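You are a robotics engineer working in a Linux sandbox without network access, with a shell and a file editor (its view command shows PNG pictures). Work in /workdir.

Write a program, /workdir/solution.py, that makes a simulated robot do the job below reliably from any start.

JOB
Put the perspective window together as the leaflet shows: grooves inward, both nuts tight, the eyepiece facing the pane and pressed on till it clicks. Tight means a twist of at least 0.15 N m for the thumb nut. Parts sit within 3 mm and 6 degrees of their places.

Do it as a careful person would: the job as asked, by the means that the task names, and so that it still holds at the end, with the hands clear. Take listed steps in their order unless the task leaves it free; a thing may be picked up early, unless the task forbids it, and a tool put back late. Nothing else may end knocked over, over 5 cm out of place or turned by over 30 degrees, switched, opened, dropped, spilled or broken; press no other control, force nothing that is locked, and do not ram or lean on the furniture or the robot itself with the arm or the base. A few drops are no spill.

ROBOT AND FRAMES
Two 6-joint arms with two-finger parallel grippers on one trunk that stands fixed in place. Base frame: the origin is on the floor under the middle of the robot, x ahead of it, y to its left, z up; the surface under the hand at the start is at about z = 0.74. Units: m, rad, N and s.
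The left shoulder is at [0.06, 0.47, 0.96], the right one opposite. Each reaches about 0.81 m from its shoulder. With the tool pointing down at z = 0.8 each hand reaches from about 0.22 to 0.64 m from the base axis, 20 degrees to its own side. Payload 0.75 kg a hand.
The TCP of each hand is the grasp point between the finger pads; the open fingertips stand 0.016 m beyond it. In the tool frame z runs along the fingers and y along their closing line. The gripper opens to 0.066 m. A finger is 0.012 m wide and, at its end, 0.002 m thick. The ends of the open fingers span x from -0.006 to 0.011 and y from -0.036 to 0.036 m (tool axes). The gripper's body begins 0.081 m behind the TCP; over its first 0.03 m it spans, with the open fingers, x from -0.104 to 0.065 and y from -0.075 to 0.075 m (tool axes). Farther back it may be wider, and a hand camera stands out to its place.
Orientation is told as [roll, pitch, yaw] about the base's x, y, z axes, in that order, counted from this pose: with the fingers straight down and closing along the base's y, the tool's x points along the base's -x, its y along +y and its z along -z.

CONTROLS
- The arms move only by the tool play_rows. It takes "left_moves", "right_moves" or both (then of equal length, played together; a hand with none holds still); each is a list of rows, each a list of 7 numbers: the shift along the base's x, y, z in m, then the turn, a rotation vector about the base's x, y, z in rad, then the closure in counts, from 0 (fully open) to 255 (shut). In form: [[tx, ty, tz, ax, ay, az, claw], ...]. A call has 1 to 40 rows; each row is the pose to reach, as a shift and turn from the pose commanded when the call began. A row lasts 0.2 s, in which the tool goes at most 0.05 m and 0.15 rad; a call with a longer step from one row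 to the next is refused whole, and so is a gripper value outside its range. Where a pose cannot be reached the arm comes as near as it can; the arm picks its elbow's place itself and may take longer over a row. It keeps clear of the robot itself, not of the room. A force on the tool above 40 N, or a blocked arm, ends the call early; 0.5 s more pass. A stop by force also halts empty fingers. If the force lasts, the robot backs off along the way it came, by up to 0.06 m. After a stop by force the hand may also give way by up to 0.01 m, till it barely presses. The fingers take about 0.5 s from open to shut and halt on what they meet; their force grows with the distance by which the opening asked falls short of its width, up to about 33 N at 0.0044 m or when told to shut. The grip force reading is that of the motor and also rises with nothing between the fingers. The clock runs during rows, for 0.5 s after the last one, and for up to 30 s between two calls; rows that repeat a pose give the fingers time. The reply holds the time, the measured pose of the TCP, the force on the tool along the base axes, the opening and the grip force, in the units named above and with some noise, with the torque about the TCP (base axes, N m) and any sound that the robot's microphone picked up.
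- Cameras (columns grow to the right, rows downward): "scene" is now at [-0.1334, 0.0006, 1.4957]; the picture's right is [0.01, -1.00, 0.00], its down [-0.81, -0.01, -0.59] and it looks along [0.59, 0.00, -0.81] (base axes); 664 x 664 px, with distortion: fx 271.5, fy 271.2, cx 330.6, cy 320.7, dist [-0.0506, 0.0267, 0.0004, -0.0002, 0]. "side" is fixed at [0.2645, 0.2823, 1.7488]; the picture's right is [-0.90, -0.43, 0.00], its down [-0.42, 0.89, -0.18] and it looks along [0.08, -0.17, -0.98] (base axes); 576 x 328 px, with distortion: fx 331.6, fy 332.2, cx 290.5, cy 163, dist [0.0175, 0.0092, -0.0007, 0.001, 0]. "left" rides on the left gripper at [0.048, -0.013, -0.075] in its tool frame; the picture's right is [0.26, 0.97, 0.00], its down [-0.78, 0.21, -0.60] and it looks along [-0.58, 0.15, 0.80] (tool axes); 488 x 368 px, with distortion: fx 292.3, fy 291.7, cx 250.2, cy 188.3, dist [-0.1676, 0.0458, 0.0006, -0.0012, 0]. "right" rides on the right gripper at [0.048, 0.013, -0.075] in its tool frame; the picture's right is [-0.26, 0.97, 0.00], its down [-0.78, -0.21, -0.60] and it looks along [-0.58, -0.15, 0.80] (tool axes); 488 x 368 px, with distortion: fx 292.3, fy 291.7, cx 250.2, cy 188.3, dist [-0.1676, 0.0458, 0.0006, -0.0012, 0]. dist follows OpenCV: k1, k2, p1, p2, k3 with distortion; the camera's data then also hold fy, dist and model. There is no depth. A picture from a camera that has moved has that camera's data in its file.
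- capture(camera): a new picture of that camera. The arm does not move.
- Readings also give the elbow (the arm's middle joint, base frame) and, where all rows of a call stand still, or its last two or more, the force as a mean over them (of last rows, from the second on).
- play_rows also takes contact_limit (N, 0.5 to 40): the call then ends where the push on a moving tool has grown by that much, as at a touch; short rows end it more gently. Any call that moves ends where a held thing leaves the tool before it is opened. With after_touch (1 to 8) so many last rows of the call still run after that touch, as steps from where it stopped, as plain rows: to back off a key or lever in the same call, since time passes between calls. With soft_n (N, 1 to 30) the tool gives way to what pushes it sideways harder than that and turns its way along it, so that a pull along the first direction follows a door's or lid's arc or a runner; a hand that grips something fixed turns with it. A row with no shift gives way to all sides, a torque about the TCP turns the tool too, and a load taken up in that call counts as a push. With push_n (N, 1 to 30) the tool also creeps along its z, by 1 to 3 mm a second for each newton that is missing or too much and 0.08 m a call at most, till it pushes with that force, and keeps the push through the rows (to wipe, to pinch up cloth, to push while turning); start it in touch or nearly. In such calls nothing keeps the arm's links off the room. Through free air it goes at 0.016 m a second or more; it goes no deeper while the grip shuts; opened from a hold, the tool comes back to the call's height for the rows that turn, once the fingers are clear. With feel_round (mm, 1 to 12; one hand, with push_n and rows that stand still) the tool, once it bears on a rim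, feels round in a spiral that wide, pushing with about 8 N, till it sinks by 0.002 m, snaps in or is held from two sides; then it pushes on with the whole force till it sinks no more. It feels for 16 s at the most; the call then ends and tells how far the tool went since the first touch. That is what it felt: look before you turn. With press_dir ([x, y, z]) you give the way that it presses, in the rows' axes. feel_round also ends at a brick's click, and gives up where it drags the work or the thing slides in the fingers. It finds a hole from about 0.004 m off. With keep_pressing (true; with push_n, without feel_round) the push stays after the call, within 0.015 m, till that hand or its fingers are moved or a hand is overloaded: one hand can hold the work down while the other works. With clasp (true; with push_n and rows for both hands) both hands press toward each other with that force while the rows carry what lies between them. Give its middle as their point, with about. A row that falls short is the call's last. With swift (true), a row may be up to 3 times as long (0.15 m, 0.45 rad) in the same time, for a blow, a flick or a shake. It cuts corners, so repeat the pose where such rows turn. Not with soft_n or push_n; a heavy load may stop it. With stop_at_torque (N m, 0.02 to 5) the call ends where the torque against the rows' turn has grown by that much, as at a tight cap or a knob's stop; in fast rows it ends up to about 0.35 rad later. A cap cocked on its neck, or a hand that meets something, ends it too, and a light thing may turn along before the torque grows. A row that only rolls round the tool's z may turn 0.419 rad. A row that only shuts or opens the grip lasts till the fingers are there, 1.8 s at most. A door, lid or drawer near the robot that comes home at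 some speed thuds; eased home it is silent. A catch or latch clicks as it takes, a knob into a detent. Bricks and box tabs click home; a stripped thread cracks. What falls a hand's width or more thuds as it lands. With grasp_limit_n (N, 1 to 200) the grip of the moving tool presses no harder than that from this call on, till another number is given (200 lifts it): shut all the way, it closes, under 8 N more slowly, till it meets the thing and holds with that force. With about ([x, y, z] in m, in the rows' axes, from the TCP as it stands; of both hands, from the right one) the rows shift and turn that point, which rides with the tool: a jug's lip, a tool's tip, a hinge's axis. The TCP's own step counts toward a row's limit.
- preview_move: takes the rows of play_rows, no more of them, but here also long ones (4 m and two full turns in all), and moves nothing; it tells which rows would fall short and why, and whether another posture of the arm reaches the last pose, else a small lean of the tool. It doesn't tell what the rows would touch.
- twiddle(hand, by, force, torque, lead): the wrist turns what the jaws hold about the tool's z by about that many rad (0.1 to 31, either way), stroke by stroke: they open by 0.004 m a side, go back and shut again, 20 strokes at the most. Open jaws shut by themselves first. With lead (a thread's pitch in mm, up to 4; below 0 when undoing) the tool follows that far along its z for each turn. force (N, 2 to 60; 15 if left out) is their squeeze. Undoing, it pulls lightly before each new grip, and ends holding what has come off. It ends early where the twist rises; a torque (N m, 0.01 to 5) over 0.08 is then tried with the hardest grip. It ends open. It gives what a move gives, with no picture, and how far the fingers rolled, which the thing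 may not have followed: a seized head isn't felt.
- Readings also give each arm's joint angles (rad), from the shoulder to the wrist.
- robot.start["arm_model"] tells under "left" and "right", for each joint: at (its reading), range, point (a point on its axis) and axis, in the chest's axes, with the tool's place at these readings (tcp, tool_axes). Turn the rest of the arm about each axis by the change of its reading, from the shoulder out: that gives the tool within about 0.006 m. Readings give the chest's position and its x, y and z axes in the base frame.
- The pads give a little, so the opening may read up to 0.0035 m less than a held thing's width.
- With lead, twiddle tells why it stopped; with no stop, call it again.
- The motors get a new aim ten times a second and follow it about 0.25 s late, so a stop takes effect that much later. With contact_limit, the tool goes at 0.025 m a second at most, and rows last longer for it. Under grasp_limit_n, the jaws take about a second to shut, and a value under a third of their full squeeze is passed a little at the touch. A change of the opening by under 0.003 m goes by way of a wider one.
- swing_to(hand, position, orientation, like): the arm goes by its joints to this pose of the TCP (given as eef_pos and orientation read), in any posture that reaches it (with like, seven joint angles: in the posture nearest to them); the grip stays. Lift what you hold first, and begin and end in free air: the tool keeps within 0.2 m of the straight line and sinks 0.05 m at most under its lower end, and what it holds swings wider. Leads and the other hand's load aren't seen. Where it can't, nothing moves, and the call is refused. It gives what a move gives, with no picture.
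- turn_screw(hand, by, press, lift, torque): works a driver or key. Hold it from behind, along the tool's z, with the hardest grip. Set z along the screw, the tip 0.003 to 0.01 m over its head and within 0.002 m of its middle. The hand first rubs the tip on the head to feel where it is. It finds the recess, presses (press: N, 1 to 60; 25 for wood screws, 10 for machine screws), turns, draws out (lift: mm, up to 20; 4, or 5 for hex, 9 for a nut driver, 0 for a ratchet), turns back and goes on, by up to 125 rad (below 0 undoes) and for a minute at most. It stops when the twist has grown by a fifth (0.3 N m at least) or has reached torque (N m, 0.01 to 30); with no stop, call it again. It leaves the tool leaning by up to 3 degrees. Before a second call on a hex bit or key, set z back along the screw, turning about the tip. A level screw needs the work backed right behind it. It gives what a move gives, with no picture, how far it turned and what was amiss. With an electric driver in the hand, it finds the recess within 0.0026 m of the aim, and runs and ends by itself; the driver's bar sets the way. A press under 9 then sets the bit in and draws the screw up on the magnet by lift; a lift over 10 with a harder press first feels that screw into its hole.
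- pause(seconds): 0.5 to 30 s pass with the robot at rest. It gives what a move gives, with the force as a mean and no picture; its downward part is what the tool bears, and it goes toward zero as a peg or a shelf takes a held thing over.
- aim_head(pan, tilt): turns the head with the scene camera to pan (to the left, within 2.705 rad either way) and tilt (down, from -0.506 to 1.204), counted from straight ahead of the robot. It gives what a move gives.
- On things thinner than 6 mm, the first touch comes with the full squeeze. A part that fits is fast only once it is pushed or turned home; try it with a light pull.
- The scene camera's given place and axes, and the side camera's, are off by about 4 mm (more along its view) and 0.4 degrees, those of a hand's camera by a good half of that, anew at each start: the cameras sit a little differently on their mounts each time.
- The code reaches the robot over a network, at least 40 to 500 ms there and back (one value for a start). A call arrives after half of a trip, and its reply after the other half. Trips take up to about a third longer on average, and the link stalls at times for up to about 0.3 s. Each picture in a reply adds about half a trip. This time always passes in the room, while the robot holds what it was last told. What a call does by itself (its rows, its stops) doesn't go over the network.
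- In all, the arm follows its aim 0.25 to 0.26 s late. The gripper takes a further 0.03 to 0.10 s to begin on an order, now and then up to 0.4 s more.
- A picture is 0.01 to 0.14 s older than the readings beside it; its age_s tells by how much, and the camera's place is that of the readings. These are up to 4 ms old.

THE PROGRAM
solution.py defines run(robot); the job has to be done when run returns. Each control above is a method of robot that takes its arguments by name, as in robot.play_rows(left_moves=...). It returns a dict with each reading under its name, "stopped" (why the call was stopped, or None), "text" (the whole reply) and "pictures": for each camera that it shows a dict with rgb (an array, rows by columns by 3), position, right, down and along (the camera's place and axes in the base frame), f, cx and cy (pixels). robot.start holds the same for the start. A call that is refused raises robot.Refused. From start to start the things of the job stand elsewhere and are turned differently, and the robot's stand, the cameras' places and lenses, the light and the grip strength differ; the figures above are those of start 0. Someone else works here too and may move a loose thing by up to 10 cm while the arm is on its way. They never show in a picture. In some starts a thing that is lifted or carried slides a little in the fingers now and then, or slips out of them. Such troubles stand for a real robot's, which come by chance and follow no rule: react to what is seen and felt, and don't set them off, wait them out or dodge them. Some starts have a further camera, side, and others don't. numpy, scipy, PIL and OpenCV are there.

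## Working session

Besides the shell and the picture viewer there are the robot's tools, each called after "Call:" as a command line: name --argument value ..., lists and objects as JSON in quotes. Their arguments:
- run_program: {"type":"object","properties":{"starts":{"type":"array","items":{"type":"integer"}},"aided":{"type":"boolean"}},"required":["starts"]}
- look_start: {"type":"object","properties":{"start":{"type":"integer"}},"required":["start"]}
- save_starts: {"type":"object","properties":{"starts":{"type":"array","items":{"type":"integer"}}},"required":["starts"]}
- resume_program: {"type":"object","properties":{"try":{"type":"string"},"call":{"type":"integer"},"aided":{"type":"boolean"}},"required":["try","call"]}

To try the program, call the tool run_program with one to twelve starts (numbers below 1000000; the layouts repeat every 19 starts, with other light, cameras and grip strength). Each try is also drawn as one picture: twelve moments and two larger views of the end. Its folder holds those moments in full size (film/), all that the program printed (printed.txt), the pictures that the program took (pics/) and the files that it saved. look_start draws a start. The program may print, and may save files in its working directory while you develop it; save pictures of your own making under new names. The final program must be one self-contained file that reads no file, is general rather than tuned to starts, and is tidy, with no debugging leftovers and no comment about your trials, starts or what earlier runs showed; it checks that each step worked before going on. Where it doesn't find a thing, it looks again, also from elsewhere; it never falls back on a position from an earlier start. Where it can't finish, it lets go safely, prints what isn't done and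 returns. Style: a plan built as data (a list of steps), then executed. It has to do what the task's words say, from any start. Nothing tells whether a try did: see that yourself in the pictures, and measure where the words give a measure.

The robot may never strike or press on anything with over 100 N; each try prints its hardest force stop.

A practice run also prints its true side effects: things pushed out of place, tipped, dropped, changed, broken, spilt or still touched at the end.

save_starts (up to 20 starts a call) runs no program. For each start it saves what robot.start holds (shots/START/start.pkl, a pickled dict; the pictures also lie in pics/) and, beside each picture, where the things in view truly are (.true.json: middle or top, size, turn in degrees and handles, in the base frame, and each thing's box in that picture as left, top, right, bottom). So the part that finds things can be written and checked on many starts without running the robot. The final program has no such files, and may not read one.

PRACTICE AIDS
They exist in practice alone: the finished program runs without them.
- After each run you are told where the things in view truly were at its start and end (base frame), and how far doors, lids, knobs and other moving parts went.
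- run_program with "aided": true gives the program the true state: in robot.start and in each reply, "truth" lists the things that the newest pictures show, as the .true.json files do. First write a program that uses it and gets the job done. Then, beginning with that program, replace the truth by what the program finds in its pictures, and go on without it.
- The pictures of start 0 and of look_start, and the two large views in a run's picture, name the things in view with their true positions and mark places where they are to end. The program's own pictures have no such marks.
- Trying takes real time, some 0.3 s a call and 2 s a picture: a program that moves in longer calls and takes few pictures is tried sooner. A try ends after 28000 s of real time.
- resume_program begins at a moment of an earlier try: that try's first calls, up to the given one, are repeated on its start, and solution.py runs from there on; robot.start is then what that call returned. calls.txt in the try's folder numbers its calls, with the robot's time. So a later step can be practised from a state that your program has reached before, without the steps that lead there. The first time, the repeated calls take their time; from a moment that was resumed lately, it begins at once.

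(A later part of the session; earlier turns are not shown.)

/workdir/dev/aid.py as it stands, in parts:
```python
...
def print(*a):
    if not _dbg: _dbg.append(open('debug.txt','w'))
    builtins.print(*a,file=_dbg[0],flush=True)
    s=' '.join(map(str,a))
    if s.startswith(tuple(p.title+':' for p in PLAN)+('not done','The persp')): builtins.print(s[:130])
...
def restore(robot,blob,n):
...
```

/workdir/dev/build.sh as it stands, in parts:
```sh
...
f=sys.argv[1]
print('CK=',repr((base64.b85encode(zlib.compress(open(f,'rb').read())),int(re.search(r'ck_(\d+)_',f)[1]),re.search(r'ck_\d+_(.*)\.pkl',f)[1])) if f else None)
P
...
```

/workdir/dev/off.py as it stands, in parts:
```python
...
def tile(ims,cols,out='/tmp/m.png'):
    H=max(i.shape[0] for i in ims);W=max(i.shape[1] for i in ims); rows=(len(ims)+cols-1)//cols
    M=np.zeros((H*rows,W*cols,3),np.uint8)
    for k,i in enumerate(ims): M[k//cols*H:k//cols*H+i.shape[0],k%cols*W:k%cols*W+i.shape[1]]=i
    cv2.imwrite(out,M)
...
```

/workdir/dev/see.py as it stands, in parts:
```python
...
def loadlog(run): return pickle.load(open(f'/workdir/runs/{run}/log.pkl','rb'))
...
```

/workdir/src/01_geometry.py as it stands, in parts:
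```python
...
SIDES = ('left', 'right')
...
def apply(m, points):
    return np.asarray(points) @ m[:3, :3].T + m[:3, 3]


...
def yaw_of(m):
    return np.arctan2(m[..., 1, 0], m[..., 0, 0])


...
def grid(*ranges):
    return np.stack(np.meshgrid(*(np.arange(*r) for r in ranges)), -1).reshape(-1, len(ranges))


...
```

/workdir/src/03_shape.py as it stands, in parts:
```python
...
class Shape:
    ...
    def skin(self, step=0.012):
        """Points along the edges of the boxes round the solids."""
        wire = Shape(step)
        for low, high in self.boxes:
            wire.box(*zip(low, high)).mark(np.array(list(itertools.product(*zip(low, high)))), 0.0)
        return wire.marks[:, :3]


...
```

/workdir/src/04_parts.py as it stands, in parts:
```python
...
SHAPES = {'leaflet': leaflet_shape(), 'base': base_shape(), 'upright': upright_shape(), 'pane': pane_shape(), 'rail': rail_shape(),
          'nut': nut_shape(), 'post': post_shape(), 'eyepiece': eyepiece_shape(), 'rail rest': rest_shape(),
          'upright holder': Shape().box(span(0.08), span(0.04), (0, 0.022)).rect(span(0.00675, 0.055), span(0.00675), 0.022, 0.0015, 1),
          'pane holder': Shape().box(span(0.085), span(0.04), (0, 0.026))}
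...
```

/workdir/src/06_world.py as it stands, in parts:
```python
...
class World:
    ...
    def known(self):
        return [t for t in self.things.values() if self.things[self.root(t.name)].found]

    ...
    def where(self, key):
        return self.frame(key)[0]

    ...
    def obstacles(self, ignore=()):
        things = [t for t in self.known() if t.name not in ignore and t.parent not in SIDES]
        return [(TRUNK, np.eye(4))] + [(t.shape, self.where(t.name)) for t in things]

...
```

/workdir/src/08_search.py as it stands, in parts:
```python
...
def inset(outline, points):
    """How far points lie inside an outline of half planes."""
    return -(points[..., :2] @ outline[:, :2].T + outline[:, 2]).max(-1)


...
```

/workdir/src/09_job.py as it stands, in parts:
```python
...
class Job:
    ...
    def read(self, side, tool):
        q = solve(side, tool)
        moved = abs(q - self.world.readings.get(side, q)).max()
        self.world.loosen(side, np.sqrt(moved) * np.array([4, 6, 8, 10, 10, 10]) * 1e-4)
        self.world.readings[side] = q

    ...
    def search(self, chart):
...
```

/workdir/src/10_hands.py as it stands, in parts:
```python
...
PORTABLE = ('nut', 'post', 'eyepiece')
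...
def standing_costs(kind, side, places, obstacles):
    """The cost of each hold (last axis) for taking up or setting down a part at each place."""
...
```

```bash
cd /workdir; cat dev/aid.py; cat dev/see.py; ls runs/ runs/033* | head -80; cat dev/nutfit.py | head -30
```

```text
import pickle,builtins
_dbg=[]
def print(*a):
    if not _dbg: _dbg.append(open('debug.txt','w'))
    builtins.print(*a,file=_dbg[0],flush=True)
    s=' '.join(map(str,a))
    if s.startswith(tuple(p.title+':' for p in PLAN)+('not done','The persp')): builtins.print(s[:130])
np.set_printoptions(precision=1,suppress=True,linewidth=200)
TN={'window base':'base','grooved upright':'upright','grid pane':'pane','top rail':'rail','sight post':'post','thumb nut':'nut'}
def truths(lst):
    out={}; cnt={}
    for t in sorted(lst,key=lambda t:t['centre'][1]):
        k=TN.get(t['name'],t['name'])
        if k in('upright','nut'): cnt[k]=cnt.get(k,0)+1; k=f'{k} {cnt[k]}'
        out[k]=flat(*t['centre'][:2],t['foot_top_z'][0],np.radians(t['yaw']))
    return out
def lookpose(job,side,target,dist,axes,v=-0.15):
    m=job.world.mounts[side]; d=axes@m[:3,:3]@np.array([0,v,1.]); d/=norm(d)
    return pose(np.array(target)-d*dist-axes@m[:3,3],axes)
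import copy
LOG=[]
_take=Job.take_in; _match=World.match; _call=Job.call
def take_in(self,camera,picture):
    v=_take(self,camera,picture)
    p=dict(picture); p['rgb']=cv2.imencode('.png',np.asarray(p['rgb']))[1]
    LOG.append(dict(cam=camera,pic=p,before=state(self.world),res={},t=self.reply['t'])); return v
def state(w): return dict(x=w.x.copy(),cov=w.cov.copy(),rd=dict(w.readings),wd=dict(w.widths),mounts=dict(w.mounts),th={n:(t.parent,t.anchor.copy(),t.found) for n,t in w.things.items()})
def match(self,view,name,*a):
    f=_match(self,view,name,*a)
    if f and LOG and (name not in LOG[-1]["res"] or f["fit"]>LOG[-1]["res"][name]["fit"]): LOG[-1]["res"][name]=f
    return f
CALLS=[]
def call(self,control,**kw):
    r=_call(self,control,**kw)
    CALLS.append(dict(c=control,kw=kw,aim={s:np.copy(a.aim) for s,a in self.arms.items()},rd=dict(self.world.readings),r={k:v for k,v in r.items() if k not in('pictures','truth')}))
    if r['stopped'] or any(k in kw for k in('feel_round','push_n')) or control=='twiddle':
        print(f"   [{r['t']}] {control}",{k:v for k,v in kw.items() if 'moves' not in k and k!='press_dir'},'stopped:',r['stopped'],'|',' ; '.join(l for l in r['text'].split('\n') if not l.startswith(('left_','right_','chest','head','t:','left joints','right joints','stopped'))))
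    return r
def picture(self,camera):
    r=self.robot.capture(camera=camera); v=self.take_in(camera,r['pictures'][camera]); LOG[-1]['truth']=r.get('truth'); return v
Job.picture=picture
Job.take_in=take_in; World.match=match; Job.call=call
def savelog(): pickle.dump(LOG,open('log.pkl','wb')); pickle.dump(CALLS,open('calls.pkl','wb'))
def show(seen): return ' '.join(f"{n}:{f['fit']:.2f}/{f['surprise']:.0f}" for n,f in seen.items())
def aided_init(job):
    tr=truths(job.robot.start['truth'])
    for n in job.world.things:
        if n in tr: job.world.put(n,None,tr[n],(.001,.001,.0001,.001,.001,.01))
    for n,t in job.world.things.items():
        if t.kind in RESTS and n in tr and RESTS[t.kind] in tr: job.world.put(n,RESTS[t.kind],inv(tr[RESTS[t.kind]])@tr[n],(.001,.001,.0002,.005,.005,.01))
    return tr
def rel(job,name,seat): return between(job.world.where('base')@seat,job.world.where(name))*1000
def truerel(job,name,seat):
    t=truths(job.robot.capture(camera='scene')['truth']); k=name.rstrip(' 12')
    return min((between(t['base']@seat,m)*1000 for n,m in t.items() if n.startswith(k)),key=lambda d:norm(d[:3]))
def brief(seen,*names): return ' '.join(f"{n}:{seen[n]['fit']:.2f}/{seen[n]['surprise']:.0f}" if n in seen else n+':-' for n in names)

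class Counted:
    def __init__(self,robot,n=0): self.r=robot; self.n=n; self.start=robot.start; self.Refused=robot.Refused
    def __getattr__(self,k):
        def f(**kw):
            self.n+=1; return getattr(self.r,k)(**kw)
        return f
def checkpoint(job,tag):
    r=job.robot; job.robot=None; views=job.views; reply=job.reply; job.reply={k:v for k,v in reply.items() if k not in('pictures','truth')}
    d=dict(job.__dict__); d.pop('views'); d.pop('world'); d['arms']={s:{k:v for k,v in a.__dict__.items() if k not in('job','world')} for s,a in job.arms.items()}
    d['w']={k:v for k,v in job.world.__dict__.items() if k!='things'}; d['things']={n:{k:v for k,v in t.__dict__.items() if k!='shape'} for n,t in job.world.things.items()}
    d['lens']={s:dict(f=v.focal[0],fy=v.focal[1],cx=v.centre[0],cy=v.centre[1],dist=v.dist,size=tuple(v.size)) for s,v in views.items()}
    pickle.dump(d,open(f'ck_{r.n}_{tag.replace(" ","")}.pkl','wb')); job.robot=r; job.reply=reply; print('== checkpoint',tag,'call',r.n,'t',reply['t'])
def restore(robot,blob,n):
    import base64,zlib
    d=pickle.loads(zlib.decompress(base64.b85decode(blob))); job=Job.__new__(Job); job.world=w=World(THINGS); w.__dict__.update(d.pop('w'))
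    for k,t in d.pop('things').items(): w.things[k].__dict__.update({a:b for a,b in t.items() if a!='core'})
    arms=d.pop('arms'); lens=d.pop('lens'); job.__dict__.update(d); job.robot=Counted(robot,n); job.arms={s:Arm(job,s) for s in SIDES}
    for s in SIDES: job.arms[s].adrift=False; job.arms[s].__dict__.update(arms[s])
    job.reply=robot.start; job.chance=np.random.default_rng(0)
    job.views={s:View(s,dict(l,rgb=np.zeros((l['size'][1],l['size'][0],3),np.uint8),position=(0,0,0),right=(1,0,0),down=(0,1,0),along=(0,0,1))) for s,l in lens.items()}
    return job
import pickle,sys
from solution import *
from builtins import print
from dev.off import tile,ortho
def loadlog(run): return pickle.load(open(f'/workdir/runs/{run}/log.pkl','rb'))
def view(e):
    p=dict(e['pic']); p['rgb']=cv2.imdecode(p['rgb'],1); return View(e['cam'],p)
def overlay(e,names=None,sc=2,crop=None,rot=False,dots=True,pad=25):
    v=view(e); im=cv2.resize(v.rgb[...,::-1],None,fx=sc,fy=sc,interpolation=cv2.INTER_CUBIC).copy(); box=None
    for n,f in e['res'].items():
        if names and n not in names: continue
        P,_=v.outline(SHAPES[n.rstrip(' 12')],f['pose'],()); U=(v.pixels(apply(f['pose'],P))+.5)*sc-.5
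        if n==crop and len(U): box=(U.min(0)-pad*sc).clip(0).astype(int),(U.max(0)+pad*sc).astype(int)
        for u in U[::2] if dots else (): cv2.circle(im,(int(round(u[0]*8)),int(round(u[1]*8))),6,(255,0,255) if f['fit']>.45 else (0,0,255),-1,cv2.LINE_AA,3)
    if box is not None: im=im[box[0][1]:box[1][1],box[0][0]:box[1][0]]
    return np.ascontiguousarray(im[::-1,::-1]) if rot else im
if __name__=='__main__':
    L=loadlog(sys.argv[1])
    if len(sys.argv)==2:
        for i,e in enumerate(L): print(i,e['t'],e['cam'],' '.join(f"{n}:{f['fit']:.2f}/{f['surprise']:.0f}" for n,f in e['res'].items() if f['count']>25))
    else:
        ims=[overlay(L[int(i)],sc=float(sys.argv[3]),rot=L[int(i)]['cam'] in SIDES) for i in sys.argv[4:]]
        for im,i in zip(ims,sys.argv[4:]): cv2.putText(im,f"{i} {L[int(i)]['cam']} {L[int(i)]['t']}",(3,14),0,.5,(0,255,255),1)
        tile(ims,int(sys.argv[2]))
runs/:
002_start0
003_start0
004_start0
005_start0
006_start0
007_start0
008_start0
009_start0
009_start6
009_start7
010_start0
010_start6
011_start0
011_start6
012_start0
013_start12
014_start8
015_start6
016_start6
017_start6
018_start6
019_start6
020_start6
021_start6
022_start6
023_start6
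024_start6
025_start6
026_start1
026_start11
026_start14
026_start17
026_start3
026_start9
027_start6
028_start0
028_start15
028_start25
028_start7
029_start15
029_start25
029_start44
029_start7
030_start7
031_start7
032_start7
033_start100
033_start101
033_start103
033_start104
033_start105
033_start106
033_start107
033_start95
033_start96
033_start97
033_start98
033_start99

runs/033_start100:
calls.pkl
calls.txt
ck_101_2.pkl
ck_138_3.pkl
ck_14_1.pkl
ck_173_4.pkl
ck_20_1.pkl
ck_285_5.pkl
ck_2_0.pkl
ck_319_6.pkl
ck_356_7.pkl
ck_406_7.pkl
ck_444_8.pkl
ck_475_9.pkl
ck_538_10.pkl
ck_578_11.pkl
ck_627_12.pkl
debug.txt
film
from dev.see import *
import glob,solution as S
def setw(s):
    w=World(THINGS); w.x=s['x'].copy(); w.cov=s['cov'].copy(); w.readings=dict(s['rd']); w.widths=dict(s['wd']); w.mounts=dict(s['mounts'])
    for n,(p,a,f) in s['th'].items(): t=w.things[n]; t.parent,t.anchor,t.found=p,a.copy(),f
    return w
if __name__=='__main__':
  cases=[]
  for run in ('029_start7','029_start25','029_start44','028_start0','028_start7'):
    try: L=loadlog(run)
    except Exception: continue
    for i,e in enumerate(L):
        for n in ('nut 1','nut 2'):
            f=e['res'].get(n)
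            if f and e['cam'] in SIDES and norm(f['pose'][:3,3])<0.2 and f['fit']>0.6 and e['before']['th'][n][0] not in SIDES and e['before']['th'][n][2] and len(e['before']['x'])==len(World(THINGS).x):
                cases.append((view(e),setw(e['before']),n))
  print(len(cases))
  for r in (0.012,0.01225,0.0125):
    for low in (0.003,0.0035,0.004,0.0045):
      for bore in (0.0026,0.003):
        sh=Shape().rod((0,0,low),r,NUT_HEIGHT-low,count=44).block(span(0.006),span(0.006),(0,low)).ring((0,0,NUT_HEIGHT),bore,count=14,dark=1)
        out=[]
        for v,w,n in cases:
            w.things[n].shape=sh; f=w.match(v,n)
            P,N=v.outline(sh,f['pose'],w.blockers(v,n)); off,st=v.nearest_edges(v.pixels(apply(f['pose'],P)),N,1.5)
            out.append((f['fit'],f['surprise'],np.sqrt(np.sum(st*off**2)/st.sum())))
        print(r,low,bore,np.mean(out,0).round(3).tolist())
```

View /workdir/start0/pics/000_scene.png

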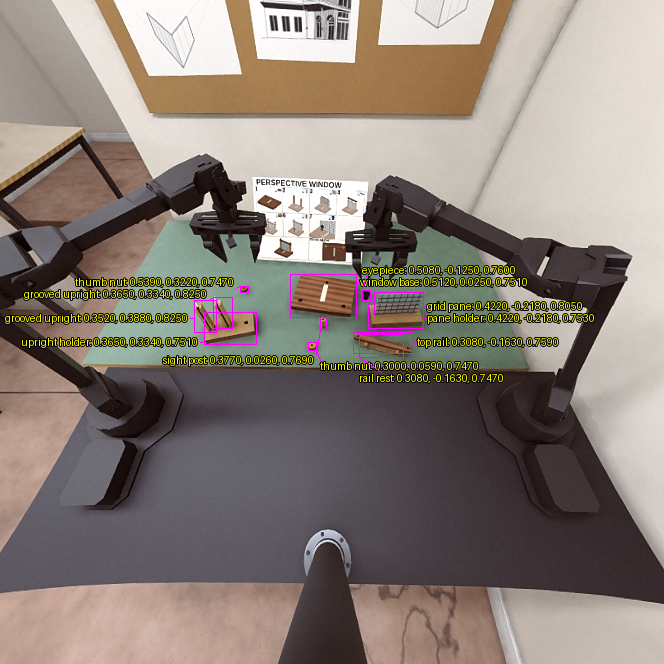

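```bash
cd /workdir; for s in 95 96 97 98 99 100 101 103 104 105 106 107; do echo "=== $s"; grep -E "^stand|felt|clasp|^\*\* set|^move|^set the" runs/033_start$s/debug.txt | cut -c1-170 | head -14; done
```

```text
=== 95
stand inf 3.8630464980705828 [360.  75.] 90.0
move nut 1 right [ 550. -250.] 0.2805559168676417 0.016645287376757124
move post left [550. 225.] 0.23032136693753313 0.028742301706939713
move eyepiece right [ 600. -350.] 0.6201571922221721 0.47509578013808257
   [207.9] play_rows {'clasp': True, 'push_n': 5} stopped: None | 
   felt [518.1  22. ] 81 [ 26.2 164.7 165.4] [758.  756.5]
   [211.9] play_rows {'clasp': True, 'push_n': 5} stopped: stopped in row 18 (right hand): the arm was blocked (hand on something outside); the commanded pose is now the 
stand 2.030192733851587 2.030192733851587 [435.5  54.8] 100.45219621110364
** set the base within reach True base [435.  58.] 100 est [-3.2  0.   7.9] real 378 cpu 59
=== 96
stand inf 2.8126210735047406 [340. -25.] 90.0
move nut 2 right [ 325. -225.] 0.16309884786167894 0.0065225468379804
move eyepiece left [375. 200.] 0.1890063854331931 0.09589300509046239
   [178.8] play_rows {'clasp': True, 'push_n': 5} stopped: None | 
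   felt [491.4 -37.5] 67 [-47.1 144.4 397.4] [757.5 755.2]
   [184.3] play_rows {'clasp': True, 'push_n': 5} stopped: None | 
   felt [383.5 -24.3] 92 [  1.2  43.5 -43.1] [755.6 752.6]
   [186.8] play_rows {'clasp': True, 'push_n': 5} stopped: None | 
   felt [339.2 -25.8] 91 [  0.7  -0.8 -21.4] [755.7 752.6]
stand 1.0090653933813 1.0090653933813 [339.2 -25.8] 91.22437810878202
** set the base within reach True base [293. -20.] 94 est [ -9.  -45.7 -48.4] real 344 cpu 53
stand the first upright in the base: the base is not where it was
=== 97
stand inf 4.482928925804999 [440.  -0.] 59.99999999999999
set the base within reach: the base is not where it was
** set the base within reach False base [596. -76.] -20 est [-76.6  11.7 -21.8] real 126 cpu 22
stand inf 4.71445479196006 [400.  25.] 90.0
   [140.4] play_rows {'clasp': True, 'push_n': 5} stopped: None | 
   felt [603.5 -77.9] -20 [-182.1   20.9 1536.3] [755.6 755.3]
   [148.4] play_rows {'clasp': True, 'push_n': 5} stopped: None | the right wrist leant on something, up to 19 N
   felt [457.    5.6] 78 [  -5.    16.8 -182.6] [750.2 749.5]
   [150.5] play_rows {'clasp': True, 'push_n': 5} stopped: None | the right wrist leant on something, up to 19 N
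   felt [397.2   8.2] 81 [   2.3  -42.4 -231.3] [746.7 748.2]
   [153.3] play_rows {'clasp': True, 'push_n': 5} stopped: None | the right wrist leant on something, up to 4 N
set the base within reach: the base is not where it was
** set the base within reach False base [602. -60.] -27 est [-194.9  -32.9 1900.3] real 252 cpu 39
set the base within reach: the base is not recognised
=== 98
stand inf 4.5157304732861485 [400.  50.] 90.0
   [82.0] play_rows {'clasp': True, 'push_n': 5} stopped: None | 
   felt [441.  101.3] -81 [ 15.5 -16.6 884.9] [752.5 755.1]
   [85.8] play_rows {'clasp': True, 'push_n': 5} stopped: None | 
   felt [438.7  76.2] -32 [-13.8  -0.1  31.4] [752.9 755.8]
   [87.6] play_rows {'clasp': True, 'push_n': 5} stopped: None | 
   felt [437.8  77.3] -31 [-12.5  -0.4  13.3] [752.7 756.3]
   [89.4] play_rows {'clasp': True, 'push_n': 5} stopped: None | 
stand inf 4.68855982498205 [400.  50.] 90.0
   [144.2] play_rows {'clasp': True, 'push_n': 5} stopped: None | 
   felt [409.5  95.7] -30 [ 25.7 -15.3 623.7] [750.8 749.2]
   [147.6] play_rows {'clasp': True, 'push_n': 5} stopped: None | 
   felt [441.   74.8] 3 [-17.3  -4.4  46.3] [751.1 749.3]
   [149.6] play_rows {'clasp': True, 'push_n': 5} stopped: None | 
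=== 99
stand inf 4.15419274773511 [380. -50.] 90.0
move nut 2 left [350. 150.] 0.17809407736979638 0.13447604220904022
move post right [ 325. -250.] 0.4300289748214757 0.10693745818921198
move eyepiece right [ 375. -500.] 0.25058427059438887 0.02203824701602061
   [221.0] play_rows {'clasp': True, 'push_n': 5} stopped: None | 
   felt [528.  -50.9] 123 [  81.4  123.6 -576.4] [751.  755.3]
   [226.6] play_rows {'clasp': True, 'push_n': 5} stopped: None | 
   felt [417.8 -41.6] 77 [-16.6  35.  224.1] [750. 750.]
   [228.1] play_rows {'clasp': True, 'push_n': 5} stopped: stopped in row 4 (left hand): the arm was blocked (hand on something outside); the commanded pose is now the me
stand 1.6534395417395247 1.6534395417395247 [422.7 -40.8] 84.2929645517597
** set the base within reach True base [422. -38.] 85 est [ -2.7  -1.  -12.3] real 393 cpu 56
move nut 2 right [ 375. -200.] 1.353531492549664 0.007804914213121771
=== 100
stand inf 3.277405947564126 [360.  25.] 29.999999999999996
move nut 1 left [450. 325.] 0.16105697642256797 0.035859665797191846
set the base within reach: the nut 1 is not where it was
** set the base within reach False base [459. 129.] -16 est [-3.5 -1.3 -5.1] real 141 cpu 27
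stand inf 3.292259385987907 [360.  25.] 29.999999999999996
move nut 1 left [475. 300.] 0.128336972089419 0.036300518234008324
   [172.1] play_rows {'clasp': True, 'push_n': 5} stopped: None | 
   felt [460.6 129. ] -13 [ -74.1 -124.3  754.7] [753.  748.8]
   [175.5] play_rows {'clasp': True, 'push_n': 5} stopped: stopped in row 14 (left hand): the arm was blocked (hand on something outside); the commanded pose is now the m
stand inf 2.3778437954325518 [340.  50.] 74.99999999999999
   [237.7] play_rows {'clasp': True, 'push_n': 5} stopped: None | stops so far: 1
   felt [434.9 104.4] 1 [-56.8 -32.8 777.7] [755.  752.7]
   [241.9] play_rows {'clasp': True, 'push_n': 5} stopped: None | stops so far: 1
   felt [407.7  52.8] 49 [ -5.3  33.7 -69.3] [753.3 753.7]
=== 101
stand 1.9909235024806915 1.9909235024806915 [399.9 -13.9] 95.97513935262177
** set the base within reach True base [400. -13.] 96 est [-0.8  0.1 -0.4] real 118 cpu 23
move nut 1 left [ 275. -175.] 0.9721147713120666 0.009576675566890432
=== 103
stand inf 3.7868271952756487 [360.  -0.] 165.0
move post left [300. 200.] 0.15127295282958553 0.10024183906522637
   [129.2] play_rows {'clasp': True, 'push_n': 5} stopped: None | 
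   felt [491.6   3.4] -170 [ 130.4  -18.4 -427.9] [755.5 756.3]
   [133.7] play_rows {'clasp': True, 'push_n': 5} stopped: stopped in row 19 (left hand): the arm was blocked (hand on something outside); the commanded pose is now the m
stand inf 2.859115251962897 [320.  50.] 90.0
move nut 2 left [400. 275.] 0.20720932365254346 0.13438318486001335
   [235.9] play_rows {'clasp': True, 'push_n': 5} stopped: None | stops so far: 1
   felt [421.7  16.4] 164 [  49.8   -1.2 -584.3] [754.5 751.6]
   [239.6] play_rows {'clasp': True, 'push_n': 5} stopped: None | stops so far: 1
   felt [377.1  32.1] 129 [ 1.1  3.  30.7] [754.6 752.2]
stand inf 2.0723418601446624 [320.  50.] 90.0
move post left [275. 250.] 0.046184803207611425 0.018308279712973663
   [338.4] play_rows {'clasp': True, 'push_n': 5} stopped: None | stops so far: 1
=== 104
stand inf 3.8931886743217454 [360.  25.] -90.00000000000001
move nut 2 left [350. 225.] 0.06057139476829095 0.01161141183820418
   [114.8] play_rows {'clasp': True, 'push_n': 5} stopped: None | 
   felt [493.1 -22.3] -79 [ -72.6 -121.2 -197.9] [755.7 757.2]
   [118.7] play_rows {'clasp': True, 'push_n': 5} stopped: stopped in row 17 (right hand): the arm was blocked (hand on something outside); the commanded pose is now the 
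stand inf 3.1488438477413396 [360.  25.] -90.00000000000001
   [175.0] play_rows {'clasp': True, 'push_n': 5} stopped: None | stops so far: 1
   felt [428.5   7.9] -87 [-21.1 -67.3 -59.6] [753.9 755.5]
   [177.8] play_rows {'clasp': True, 'push_n': 5} stopped: None | stops so far: 1
   felt [392.6  19.9] -87 [ -6.6 -32.4 -47.8] [751.6 755.4]
   [179.9] play_rows {'clasp': True, 'push_n': 5} stopped: None | stops so far: 1
   felt [366.2  26.2] -90 [ 1.2 -6.2  4.1] [751.5 755.2]
stand 1.7698297676792496 1.7698297676792496 [366.2  26.2] -90.23590956353503
** set the base within reach True base [332.  26.] -97 est [ -4.4  33.9 118.1] real 307 cpu 52
=== 105
stand inf 5.2536460540361976 [340.  -0.] -90.00000000000001
move post right [ 425. -250.] 0.24712371463340635 0.0823970717500974
set the base within reach: there is no way to move the eyepiece
** set the base within reach False base [583. -84.] -88 est [ 0.3  2.3 -2. ] real 263 cpu 46
stand inf 4.843882722959372 [340.  -0.] -90.00000000000001
set the base within reach: there is no way to move the eyepiece
** set the base within reach False base [583. -84.] -88 est [ 0.2  1.6 -2.9] real 330 cpu 63
stand inf 4.842680775845626 [340.  -0.] -90.00000000000001
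set the base within reach: there is no way to move the eyepiece
** set the base within reach False base [583. -84.] -88 est [ 0.1  1.1 -1.8] real 392 cpu 78
=== 106
stand inf 3.1488608286408564 [320.  -0.] 180.0
move eyepiece right [ 500. -200.] 0.170099800829548 0.10269875478652074
   [127.7] play_rows {'clasp': True, 'push_n': 5} stopped: None | 
   felt [451.3 -19.9] -179 [131.1 -21.1  -9.3] [757.1 752.7]
   [131.9] play_rows {'clasp': True, 'push_n': 5} stopped: stopped in row 17 (right hand): the arm was blocked (hand on something outside); the commanded pose is now the 
stand 2.8158715492510566 2.8158715492510566 [365.4  -4.9] -177.60876099035
** set the base within reach True base [376.  -4.] -177 est [ 10.6   0.4 -10.6] real 263 cpu 43
stand inf 2.556523365339869 [360. -50.] 180.0
   [289.8] play_rows {'clasp': True, 'push_n': 5} stopped: None | stops so far: 1
   felt [376.2  -4.7] -176 [ 16.1  35.2 -55. ] [754.7 754.5]
   [292.1] play_rows {'clasp': True, 'push_n': 5} stopped: None | stops so far: 1
   felt [370.7 -34.1] 177 [ 7.8  7.2 70.4] [755.  751.4]
   [293.8] play_rows {'clasp': True, 'push_n': 5} stopped: None | stops so far: 1
   felt [367.4 -39.4] 177 [ 4.8  1.7 66.1] [755.  751.3]
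=== 107
stand inf 3.6480175062992144 [360. -50.] 119.99999999999999
move nut 1 right [ 550. -250.] 0.23723441969788306 0.030320641455423986
move post right [ 600. -475.] 0.2633993936247555 0.0650048542354871
   [166.2] play_rows {'clasp': True, 'push_n': 5} stopped: None | 
   felt [527.6  -9.1] -179 [ 135.9   30.3 -851.2] [755.8 756.5]
   [171.8] play_rows {'clasp': True, 'push_n': 5} stopped: stopped in row 25 (left hand): the arm was blocked (hand on something outside); the commanded pose is now the m
stand 2.2830330081023504 1.640239568672928 [320. -50.] 90.0
   [225.9] play_rows {'clasp': True, 'push_n': 5} stopped: None | stops so far: 1
   felt [432.9 -26.6] 129 [  52.8  102.6 -679.5] [754.5 754. ]
   [231.0] play_rows {'clasp': True, 'push_n': 5} stopped: None | stops so far: 1
   felt [349.3 -49. ] 84 [ -4.   29.1 102.2] [754.2 755. ]
   [233.1] play_rows {'clasp': True, 'push_n': 5} stopped: None | stops so far: 1
   felt [330.7 -43.2] 81 [ -8.5   9.4 164.9] [754.7 755.2]
   [234.4] play_rows {'clasp': True, 'push_n': 5} stopped: stopped in row 4 (left hand): the arm was blocked (hand on something outside); the commanded pose is now the me
```

```bash
cd /workdir; cat > dev/ck.py <<'E'
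from dev.see import *
import glob,re,base64,zlib
class Dummy:
    start={}
    class Refused(Exception): pass
def cks(run): return sorted(glob.glob(f'/workdir/runs/{run}/ck_*'),key=lambda f:int(re.search(r'ck_(\d+)_',f)[1]))
def load(f):
    job=restore(Dummy(),base64.b85encode(zlib.compress(open(f,'rb').read())),0); job.failures=Counter(); return job
def plot(job,extra=(),name='/tmp/p.png'):
    im=np.full((700,1300,3),255,np.uint8); P=lambda p:(int(650-p[1]*1000),int(850-p[0]*1000))
    for t in job.world.known():
        for p in apply(job.world.where(t.name),t.shape.skin(0.004)): cv2.circle(im,P(p),1,(0,0,0),-1)
        cv2.putText(im,t.name,P(job.world.where(t.name)[:3,3]),0,.45,(0,0,255),1)
    for m in extra:
        for p in apply(m,SHAPES['base'].skin(0.004)): cv2.circle(im,P(p),1,(255,0,0),-1)
    g=grid((0.15,0.85,0.003),(-0.65,0.65,0.003)); 
    for p in g[abs(inset(job.table,g))<0.0015]: cv2.circle(im,P(p),1,(0,160,0),-1)
    if name: cv2.imwrite(name,im)
    return im
E
python - <<'E'
from dev.ck import *
ims=[]
for r,k in (('033_start105',-1),('033_start106',-1),('033_start97',2),('033_start98',2)):
    f=cks(r)[k]; job=load(f); print(f)
    for t in job.world.known():
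        if t.kind in PORTABLE and t.parent is None:
            m=job.world.where(t.name); print('  ',t.name,m[:2,3]*1000,np.degrees(yaw_of(m)).round(),t.vague,[float(standing_costs(t.kind,s,m,job.world.obstacles([t.name])).min().round(2)) for s in SIDES],[float(standing_costs(t.kind,s,m,[]).min().round(2)) for s in SIDES])
    ims.append(cv2.resize(plot(job,name=None),None,fx=.65,fy=.65,interpolation=cv2.INTER_AREA))
tile(ims,2)
E
grep -E "^move|^carry|^\*\*|^press" runs/033_start106/debug.txt | tail -22 | cut -c1-150
```

```text
/workdir/runs/033_start105/ck_75_1.pkl
   nut 1 [447.7 339. ] 91.0 False [0.0, inf] [0.0, inf]
   nut 2 [335.6 358.1] 87.0 False [0.01, inf] [0.01, inf]
   post [ 422.8 -250.7] 48.0 False [inf, 0.0] [inf, 0.0]
   eyepiece [547.8  79.2] -133.0 False [inf, inf] [inf, inf]
/workdir/runs/033_start106/ck_358_6.pkl
   nut 1 [525.4 148.9] 180.0 False [0.02, inf] [0.02, inf]
   nut 2 [469.3 318.8] -178.0 False [0.0, inf] [0.0, inf]
   post [632.  273.4] 4.0 True [0.06, inf] [0.06, inf]
   eyepiece [ 499.7 -200.1] -135.0 False [inf, 0.0] [inf, 0.0]
/workdir/runs/033_start97/ck_20_1.pkl
   nut 1 [436.5 440.2] 83.0 False [0.0, inf] [0.0, inf]
   nut 2 [610. 115.] -96.0 False [0.28, inf] [0.28, inf]
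   post [524.6 212.9] -88.0 True [0.0, inf] [0.0, inf]
   eyepiece [ 349.  -147.2] -176.0 True [inf, 0.01] [inf, 0.01]
/workdir/runs/033_start98/ck_140_2.pkl
   nut 1 [586.5 153.1] 178.0 False [0.09, inf] [0.09, inf]
   nut 2 [524.  506.3] -1.0 False [0.01, inf] [0.0, inf]
   post [652.7 345.9] 1.0 True [0.05, inf] [0.05, inf]
   eyepiece [ 427.5 -134.3] 95.0 True [0.81, 0.01] [0.81, 0.01]
** lay the rail over the studs True base [359. -44.] -179 est [ 2.7  2.1 -7.4] rail [ 0.8 -1.   0. ] 0 real 894 cpu 123
carry nut 1 left inf [-0.8  0.  -0.6]
move nut 1 left [525. 150.] 4.035224880762248 4.0
carry nut 1 left inf [-0.8  0.  -0.6]
move nut 1 left [525. 150.] 4.039034853990694 4.0
carry nut 1 left inf [-0.8  0.  -0.6]
move nut 1 left [525. 150.] 4.037350787974439 4.0
** start the first nut False base [359. -44.] -179 est [ 2.7  2.  -6.7] rail [ 0.8 -1.   0. ] 0 real 998 cpu 136
carry nut 1 left inf [-0.8  0.  -0.6]
move nut 1 left [525. 150.] 4.036573700887122 4.0
carry nut 1 left inf [-0.8  0.  -0.6]
move nut 1 left [525. 150.] 4.041463968375415 4.0
carry nut 1 left inf [-0.8  0.  -0.6]
move nut 1 left [525. 150.] 4.038768473319566 4.0
** start the first nut False base [359. -44.] -179 est [ 2.7  2.1 -4. ] rail [ 0.8 -1.   0. ] 0 real 1164 cpu 164
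carry nut 1 left inf [-0.8  0.  -0.6]
move nut 1 left [525. 150.] 4.039967693944042 4.0
carry nut 1 left inf [-0.8  0.  -0.6]
move nut 1 left [525. 150.] 4.038542825331882 4.0
carry nut 1 left inf [-0.8  0.  -0.6]
move nut 1 left [525. 150.] 4.042347749613518 4.0
** start the first nut False base [359. -44.] -179 est [ 2.3  2.1 -3.5] rail [ 0.8 -1.   0. ] 0 real 1330 cpu 195
```

View /tmp/m.png

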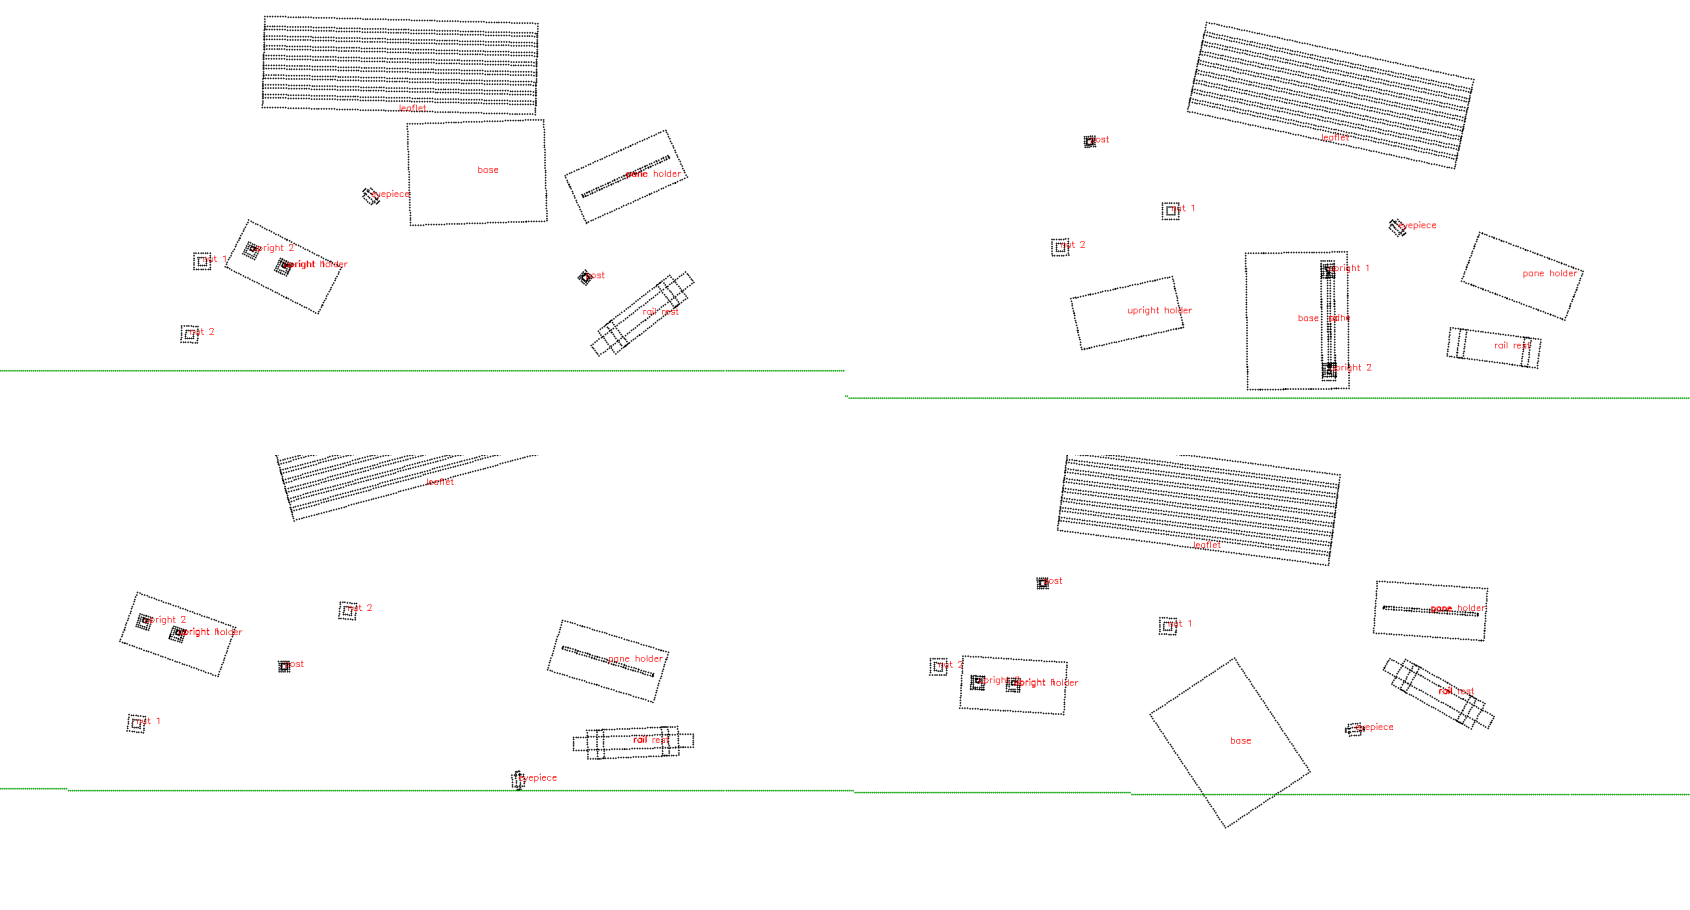

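```bash
cd /workdir; python - <<'E'
import re
for s in (95,96,98,99,100,101,103,104,106,107):
    t=open(f'runs/033_start{s}/debug.txt').read()
    out=[]
    for blk in t.split('== checkpoint')[1:]:
        m=re.search(r'\*\* (.*?) (True|False)',blk)
        if not m: continue
        k=blk.split()[0]
        if int(k)>=2: out.append(f"{k}{'' if m[2]=='True' else 'X'}:{blk.count('     at ')}/{blk.count('ends')}")
    print(s,' '.join(out))
E
awk '/checkpoint 2 /,0' runs/033_start103/debug.txt | cut -c1-150 | head -120
```

```text
95 2:8/1 3:9/1 4X:6/2 4X:7/2 4:6/2 5:4/1 6X:7/0 6X:0/0 5X:0/0 5X:0/0 5X:0/0
96 2X:0/0 2:8/1 3:5/1 4:7/2 5:10/2 6:1/0 7:0/0 8X:2/0 8:0/0 9X:0/0 9X:0/0 9X:0/0
98 2X:0/0 2X:0/0 2:7/1 3:6/1 4:7/2 5:4/1 6:2/0 7X:0/0 7:0/0 8:2/0 9:0/0 10:7/1 11:7/1 12:0/0
99 2:12/2 3:7/1 4:7/2 5:5/1 6:2/0 7:0/0 8:1/0 9:0/0 10:9/1 11:4/1 12:0/0
100 2:8/1 3:8/1 4:12/3 5:5/1 6:2/0 7X:0/0 7:0/0 8:2/0 9:0/0 10:8/1 11:5/1 12:0/0
101 2:15/1 3:8/1 4:11/3 5:6/1 6X:0/0 6:1/0 7X:0/0 7X:0/0 7X:0/0
103 2X:6/0 2X:6/0 2X:8/1
104 2X:0/0 2:8/1 3:6/1 4:7/2 5:19/2 6:1/0 7:0/0 8:1/0 9:0/0 10:6/1 11:5/1 12:0/0
106 2:6/1 3:7/1 4:7/2 5:5/1 6X:0/0 6X:0/0 6X:0/0
107 2:6/1 3:6/1 4X:0/0 4X:0/0 4X:0/0
== checkpoint 2 call 153 t 425.2
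carry upright 2 left 0.04 [-0.1  0.  -1. ]
upright 2:0.97/0 base:0.95/1 [-2.5 -1.9 16.1] [-110.9  113.     1.3] [0.3 0.2 0.3 1.9 3.1 3.9]
     at [-0.8 -2.4 13.1] [-114.1  111.3    0.8] 
     at [-0.8 -2.1 12.9] [-115.9  115.4    1.9] 
     at [-0.9 -1.2 12.9] [-112.3  117.4    5.8] 
     at [-0.2 -0.1 12.6] [-109.5  115.4    6.2] 
     at [-0.1  1.7 12.6] [-105.4  115.3    3.3] 
     at [ 2.5  0.8 21.2] [-0.3 -7.6 -1.1] 
   MOVED upright 2 [-15.7  -0.5   4.6  -2.2 168.7   2.3] 0.59 0.78
upright 2:0.78/6 base:0.95/0 [-14.4  -2.6  19.8] [-120.1  251.    -8.6] [ 3.3  0.3 11.1  2.8 43.4  4.5]
upright 2:0.69/3 base:0.89/2 [-14.   -3.4  15.4] [-123.4  243.8   -7.4] [ 1.6  0.2  0.4  2.2 16.8  4.4]
upright 2:0.69/3 base:0.84/1 [-14.3  -3.   16.3] [-123.4  246.3   -7.8] [ 1.6  0.3  0.4  2.2 16.7  4.5]
stand the first upright in the base: the upright 2 and the base are not seen well enough
** stand the first upright in the base False base [353.  28.] 105 est [ 2.7  2.4 -5. ] real 702 cpu 105
== checkpoint 2 call 195 t 543.0
upright 2:0.72/3 base:0.93/0 [-3.7  1.8 18. ] [114.6 117.   -0.3] [0.3 0.2 0.2 1.6 2.6 3.6]
upright 2:0.73/4 base:0.94/0 [-2.   2.5 18.1] [117.2 111.   -2.2] [0.2 0.2 0.2 1.5 2.5 3.5]
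     at [-2.4  0.5 14.5] [108.3 114.5   0.3] 
     at [-1.7  0.1 13.1] [112.7 116.9  -4.2] 
     at [-1.  -2.1 12.5] [105.6 116.2  -0. ] 
     at [ 1.2 -2.4 12.1] [105.  109.9  -2.1] 
     at [ 2.5 -4.1 11.9] [ 97.6 106.4  -5.3] 
     at [ 0.3 -4.  14.2] [-1.  12.1  7.6] 
upright 2:0.69/15 base:0.93/0 [ 7.6 -3.5 17. ] [  3.5 -61.8   5. ] [ 1.5  0.3  0.7  2.3 11.4  4.2]
   MOVED upright 2 [  1.3   0.1  -1.2   0.7 -23.8   0.9] 0.57 0.65
upright 2:0.65/0 base:0.80/7 [ 9.1 -3.4 16. ] [  3.3 -89.9   4.1] [ 1.4  0.3  0.4  2.6 12.2  4.5]
upright 2:0.62/1 base:0.89/1 [ 8.9 -3.1 16. ] [  5.  -86.2   4.2] [ 1.1  0.3  0.4  2.3 10.4  4.4]
stand the first upright in the base: the upright 2 and the base are not seen well enough
** stand the first upright in the base False base [353.  28.] 105 est [ 2.5  2.3 -3.6] real 842 cpu 123
== checkpoint 2 call 238 t 641.9
   MOVED upright 2 [ 2.2  0.2 -2.9  0.2  1.   0. ] 0.71 0.83
upright 2:0.78/1 base:0.89/0 [-5.  -2.6 18.9] [-114.8  108.9   -2.9] [0.2 0.2 0.2 1.5 2.4 3.5]
upright 2:0.74/0 base:0.88/0 [-2.7 -1.1 17.2] [-110.4  113.3   -1.6] [0.2 0.2 0.2 1.5 2.4 3.4]
     at [-3.2 -1.9 15.2] [-112.6  117.9    1.1] 
     at [-1.4 -1.7 13.2] [-114.9  118.1    7.7] 
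     at [ 0.4  0.2 12.4] [-112.4  112.1    0.3] 
     at [ 1.7  2.5 10.9] [-105.3  107.    -4. ] 
     at [4.5 6.4 6.8] [ 1.3 -9.3 -5.6] 
upright 2:0.73/1 base:0.89/0 [0.7 0.4 6.3] [-2.5 -5.7 23.1] [0.4 0.2 0.2 1.5 3.1 3.6]
   ends [0.9 0.3 6.3 0.9 0.3 6.3]
     at [1.1 0.4 1.1] [ 0.4 -3.7 -0.1] 
     at [1.3 0.5 0.3] [ 0.5  1.3 -0.1] 
     at [2.  0.  5.6] [ 0.3 -3.8  0.5] 
stand the first upright in the base: the upright 2 did not go home
** stand the first upright in the base False base [349.  29.] 103 est [1.9 2.6 1.4] real 968 cpu 133
not done 2 t 743.4
```

```bash
cd /workdir; python dev/see.py 033_start103 | awk '$2>440 && $2<760' | cut -c1-150 | head -50; python - <<'E'
from dev.see import *
L=loadlog('033_start103')
for i,e in enumerate(L):
    if e['t']>470 and e.get('truth'):
        for t in e['truth']:
            if t['name']=='grooved upright' and t['centre'][1]<0.15: print(i,e['t'],{k:v for k,v in t.items() if k not in('name','box','size','handles')})
E
```

```text
33 441.7 left nut 2:0.83/1 base:0.74/0 upright holder:0.90/1 upright 2:0.76/2
34 448.0 left upright holder:0.96/3 upright 2:0.78/2 upright 1:0.79/1
35 461.8 left upright holder:0.85/0 upright 1:0.83/1 upright 2:0.74/1
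36 475.0 left pane holder:0.84/4 rail rest:0.85/1 base:0.95/1 rail:0.73/0 upright 2:0.70/1
37 485.6 right base:0.91/1 upright 2:0.97/1
38 496.6 left pane holder:0.78/0 rail rest:0.81/0 base:0.95/1 rail:0.80/0 upright 2:0.73/1
39 496.6 right base:0.95/1 upright 2:0.97/0
40 527.2 left pane holder:0.80/0 rail rest:0.81/0 base:0.95/0 rail:0.77/0 upright 2:0.50/3
41 527.2 right base:0.95/0 upright 2:0.78/6
42 532.1 right base:0.89/2 post:0.56/1 nut 2:0.77/0 upright 2:0.77/7
43 537.7 right base:0.84/1 rail:0.94/2 upright 2:0.79/2
44 543.0 right base:0.94/1 post:0.62/0 nut 2:0.78/0 upright 2:0.77/4
45 562.2 scene base:0.94/0 rail rest:0.64/0 upright holder:0.94/0 pane holder:0.90/0 post:0.69/2 nut 1:0.93/0 nut 2:0.94/0 upright 1:0.66/0 rail:0.88/
46 570.0 right base:0.91/0 upright holder:0.93/0 rail rest:0.84/1 rail:0.90/0 upright 1:0.95/0
47 573.2 right base:0.90/0 upright holder:0.92/0 rail rest:0.86/0 rail:0.90/0 upright 1:0.95/0
48 584.7 left pane holder:0.77/0 rail rest:0.87/1 base:0.95/4 rail:0.72/0 upright 2:0.82/3
49 592.1 right base:0.94/1 nut 2:0.90/0 rail rest:0.68/0 upright holder:0.94/1 post:0.80/0 rail:0.53/1 upright 2:0.79/1
50 601.0 left pane holder:0.91/0 rail rest:0.84/0 base:0.93/0 rail:0.73/0 upright 2:0.79/0
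51 601.0 right base:0.93/0 rail rest:0.69/0 upright holder:0.94/0 rail:0.56/0 upright 2:0.75/0
52 614.3 left pane holder:0.92/0 rail rest:0.85/0 base:0.94/0 rail:0.73/0 upright 2:0.78/0
53 614.3 right base:0.94/0 rail rest:0.70/0 upright holder:0.94/0 rail:0.57/0 upright 2:0.75/0
54 629.5 left pane holder:0.67/0 base:0.87/0 rail rest:0.79/0 rail:0.85/0 upright 2:0.38/2
55 629.5 right base:0.93/0 rail rest:0.73/0 upright holder:0.93/0 rail:0.58/0 upright 2:0.69/2
56 634.2 right base:0.80/7 upright holder:0.90/1 post:0.52/2 nut 2:0.65/0 upright 1:0.85/0 upright 2:0.65/0
57 638.3 right base:0.89/1 rail rest:0.62/0 upright 2:0.69/3
58 641.9 right base:0.80/1 upright holder:0.89/0 post:0.58/6 nut 2:0.67/0 upright 1:0.87/0 upright 2:0.64/0
59 662.7 scene base:0.94/0 rail rest:0.63/0 upright holder:0.94/0 pane holder:0.91/0 post:0.71/0 nut 1:0.93/0 nut 2:0.93/0 upright 1:0.64/0 rail:0.87/
60 670.6 right base:0.91/0 upright holder:0.93/0 rail rest:0.86/0 rail:0.89/0 upright 1:0.94/1
61 678.6 right base:0.97/2
62 688.9 left pane holder:0.84/3 rail rest:0.83/2 base:0.93/6 rail:0.76/1 upright 2:0.74/2
63 695.4 right base:0.93/1 rail rest:0.67/0 nut 2:0.80/1 upright holder:0.94/0 rail:0.65/0 upright 2:0.83/1
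64 711.7 left pane holder:0.64/0 rail rest:0.81/0 base:0.91/0 rail:0.78/0 upright 2:0.76/1
65 711.7 right base:0.89/0 rail rest:0.68/0 post:0.57/2 nut 2:0.79/0 upright holder:0.93/0 rail:0.65/0 upright 2:0.79/0
66 722.1 left pane holder:0.73/0 rail rest:0.83/0 base:0.94/0 rail:0.79/0 upright 2:0.76/0
67 722.1 right base:0.88/0 rail rest:0.71/0 post:0.55/0 nut 2:0.85/0 upright holder:0.93/0 rail:0.66/1 upright 2:0.74/0
68 735.2 left pane holder:0.79/1 base:0.93/7 rail rest:0.79/0 rail:0.84/2 upright 2:0.77/4
69 735.2 right base:0.89/0 rail rest:0.70/0 nut 2:0.82/0 post:0.78/0 upright holder:0.92/0 rail:0.67/1 upright 2:0.73/1
36 475.0 {'centre': [0.317, -0.053, 0.865], 'yaw': 104.0, 'tilt': 9, 'foot_top_z': [0.787, 0.944]}
37 485.6 {'centre': [0.318, -0.052, 0.866], 'yaw': 104.0, 'tilt': 9, 'foot_top_z': [0.787, 0.945]}
38 496.6 {'centre': [0.318, -0.054, 0.841], 'yaw': 104.0, 'tilt': 9, 'foot_top_z': [0.763, 0.92]}
39 496.6 {'centre': [0.318, -0.054, 0.842], 'yaw': 104.0, 'tilt': 9, 'foot_top_z': [0.763, 0.92]}
40 527.2 {'centre': [0.319, -0.054, 0.842], 'yaw': 104.0, 'tilt': 11, 'foot_top_z': [0.763, 0.921]}
41 527.2 {'centre': [0.319, -0.054, 0.842], 'yaw': 104.0, 'tilt': 11, 'foot_top_z': [0.763, 0.921]}
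42 532.1 {'centre': [0.319, -0.054, 0.842], 'yaw': 104.0, 'tilt': 11, 'foot_top_z': [0.764, 0.921]}
43 537.7 {'centre': [0.318, -0.055, 0.843], 'yaw': 104.0, 'tilt': 11, 'foot_top_z': [0.764, 0.922]}
44 543.0 {'centre': [0.318, -0.055, 0.843], 'yaw': 104.0, 'tilt': 11, 'foot_top_z': [0.764, 0.922]}
48 584.7 {'centre': [0.33, -0.05, 0.875], 'yaw': 105.0, 'tilt': 9, 'foot_top_z': [0.796, 0.954]}
49 592.1 {'centre': [0.33, -0.05, 0.875], 'yaw': 105.0, 'tilt': 9, 'foot_top_z': [0.796, 0.954]}
50 601.0 {'centre': [0.332, -0.051, 0.843], 'yaw': 105.0, 'tilt': 9, 'foot_top_z': [0.764, 0.922]}
51 601.0 {'centre': [0.332, -0.051, 0.843], 'yaw': 105.0, 'tilt': 9, 'foot_top_z': [0.764, 0.922]}
52 614.3 {'centre': [0.331, -0.05, 0.843], 'yaw': 105.0, 'tilt': 9, 'foot_top_z': [0.764, 0.922]}
53 614.3 {'centre': [0.331, -0.05, 0.843], 'yaw': 105.0, 'tilt': 9, 'foot_top_z': [0.764, 0.922]}
54 629.5 {'centre': [0.329, -0.057, 0.839], 'yaw': 105.0, 'tilt': 3, 'foot_top_z': [0.761, 0.917]}
55 629.5 {'centre': [0.329, -0.057, 0.839], 'yaw': 105.0, 'tilt': 3, 'foot_top_z': [0.761, 0.917]}
56 634.2 {'centre': [0.329, -0.058, 0.839], 'yaw': 105.0, 'tilt': 2, 'foot_top_z': [0.761, 0.917]}
57 638.3 {'centre': [0.329, -0.058, 0.839], 'yaw': 105.0, 'tilt': 2, 'foot_top_z': [0.761, 0.917]}
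58 641.9 {'centre': [0.329, -0.058, 0.839], 'yaw': 105.0, 'tilt': 2, 'foot_top_z': [0.761, 0.917]}
62 688.9 {'centre': [0.316, -0.052, 0.866], 'yaw': 103.0, 'tilt': 9, 'foot_top_z': [0.787, 0.945]}
63 695.4 {'centre': [0.317, -0.053, 0.867], 'yaw': 103.0, 'tilt': 9, 'foot_top_z': [0.788, 0.945]}
64 711.7 {'centre': [0.319, -0.056, 0.844], 'yaw': 104.0, 'tilt': 9, 'foot_top_z': [0.765, 0.923]}
65 711.7 {'centre': [0.319, -0.056, 0.844], 'yaw': 104.0, 'tilt': 9, 'foot_top_z': [0.765, 0.923]}
66 722.1 {'centre': [0.317, -0.054, 0.842], 'yaw': 104.0, 'tilt': 9, 'foot_top_z': [0.764, 0.921]}
67 722.1 {'centre': [0.317, -0.054, 0.843], 'yaw': 104.0, 'tilt': 9, 'foot_top_z': [0.764, 0.921]}
68 735.2 {'centre': [0.319, -0.057, 0.831], 'yaw': 104.0, 'tilt': 0, 'foot_top_z': [0.754, 0.909]}
69 735.2 {'centre': [0.319, -0.057, 0.831], 'yaw': 104.0, 'tilt': 0, 'foot_top_z': [0.754, 0.909]}
```

```bash
cd /workdir; python dev/see.py 033_start103 3 1.3 38 39 40 41 42 55
```

```text
(no output)
```

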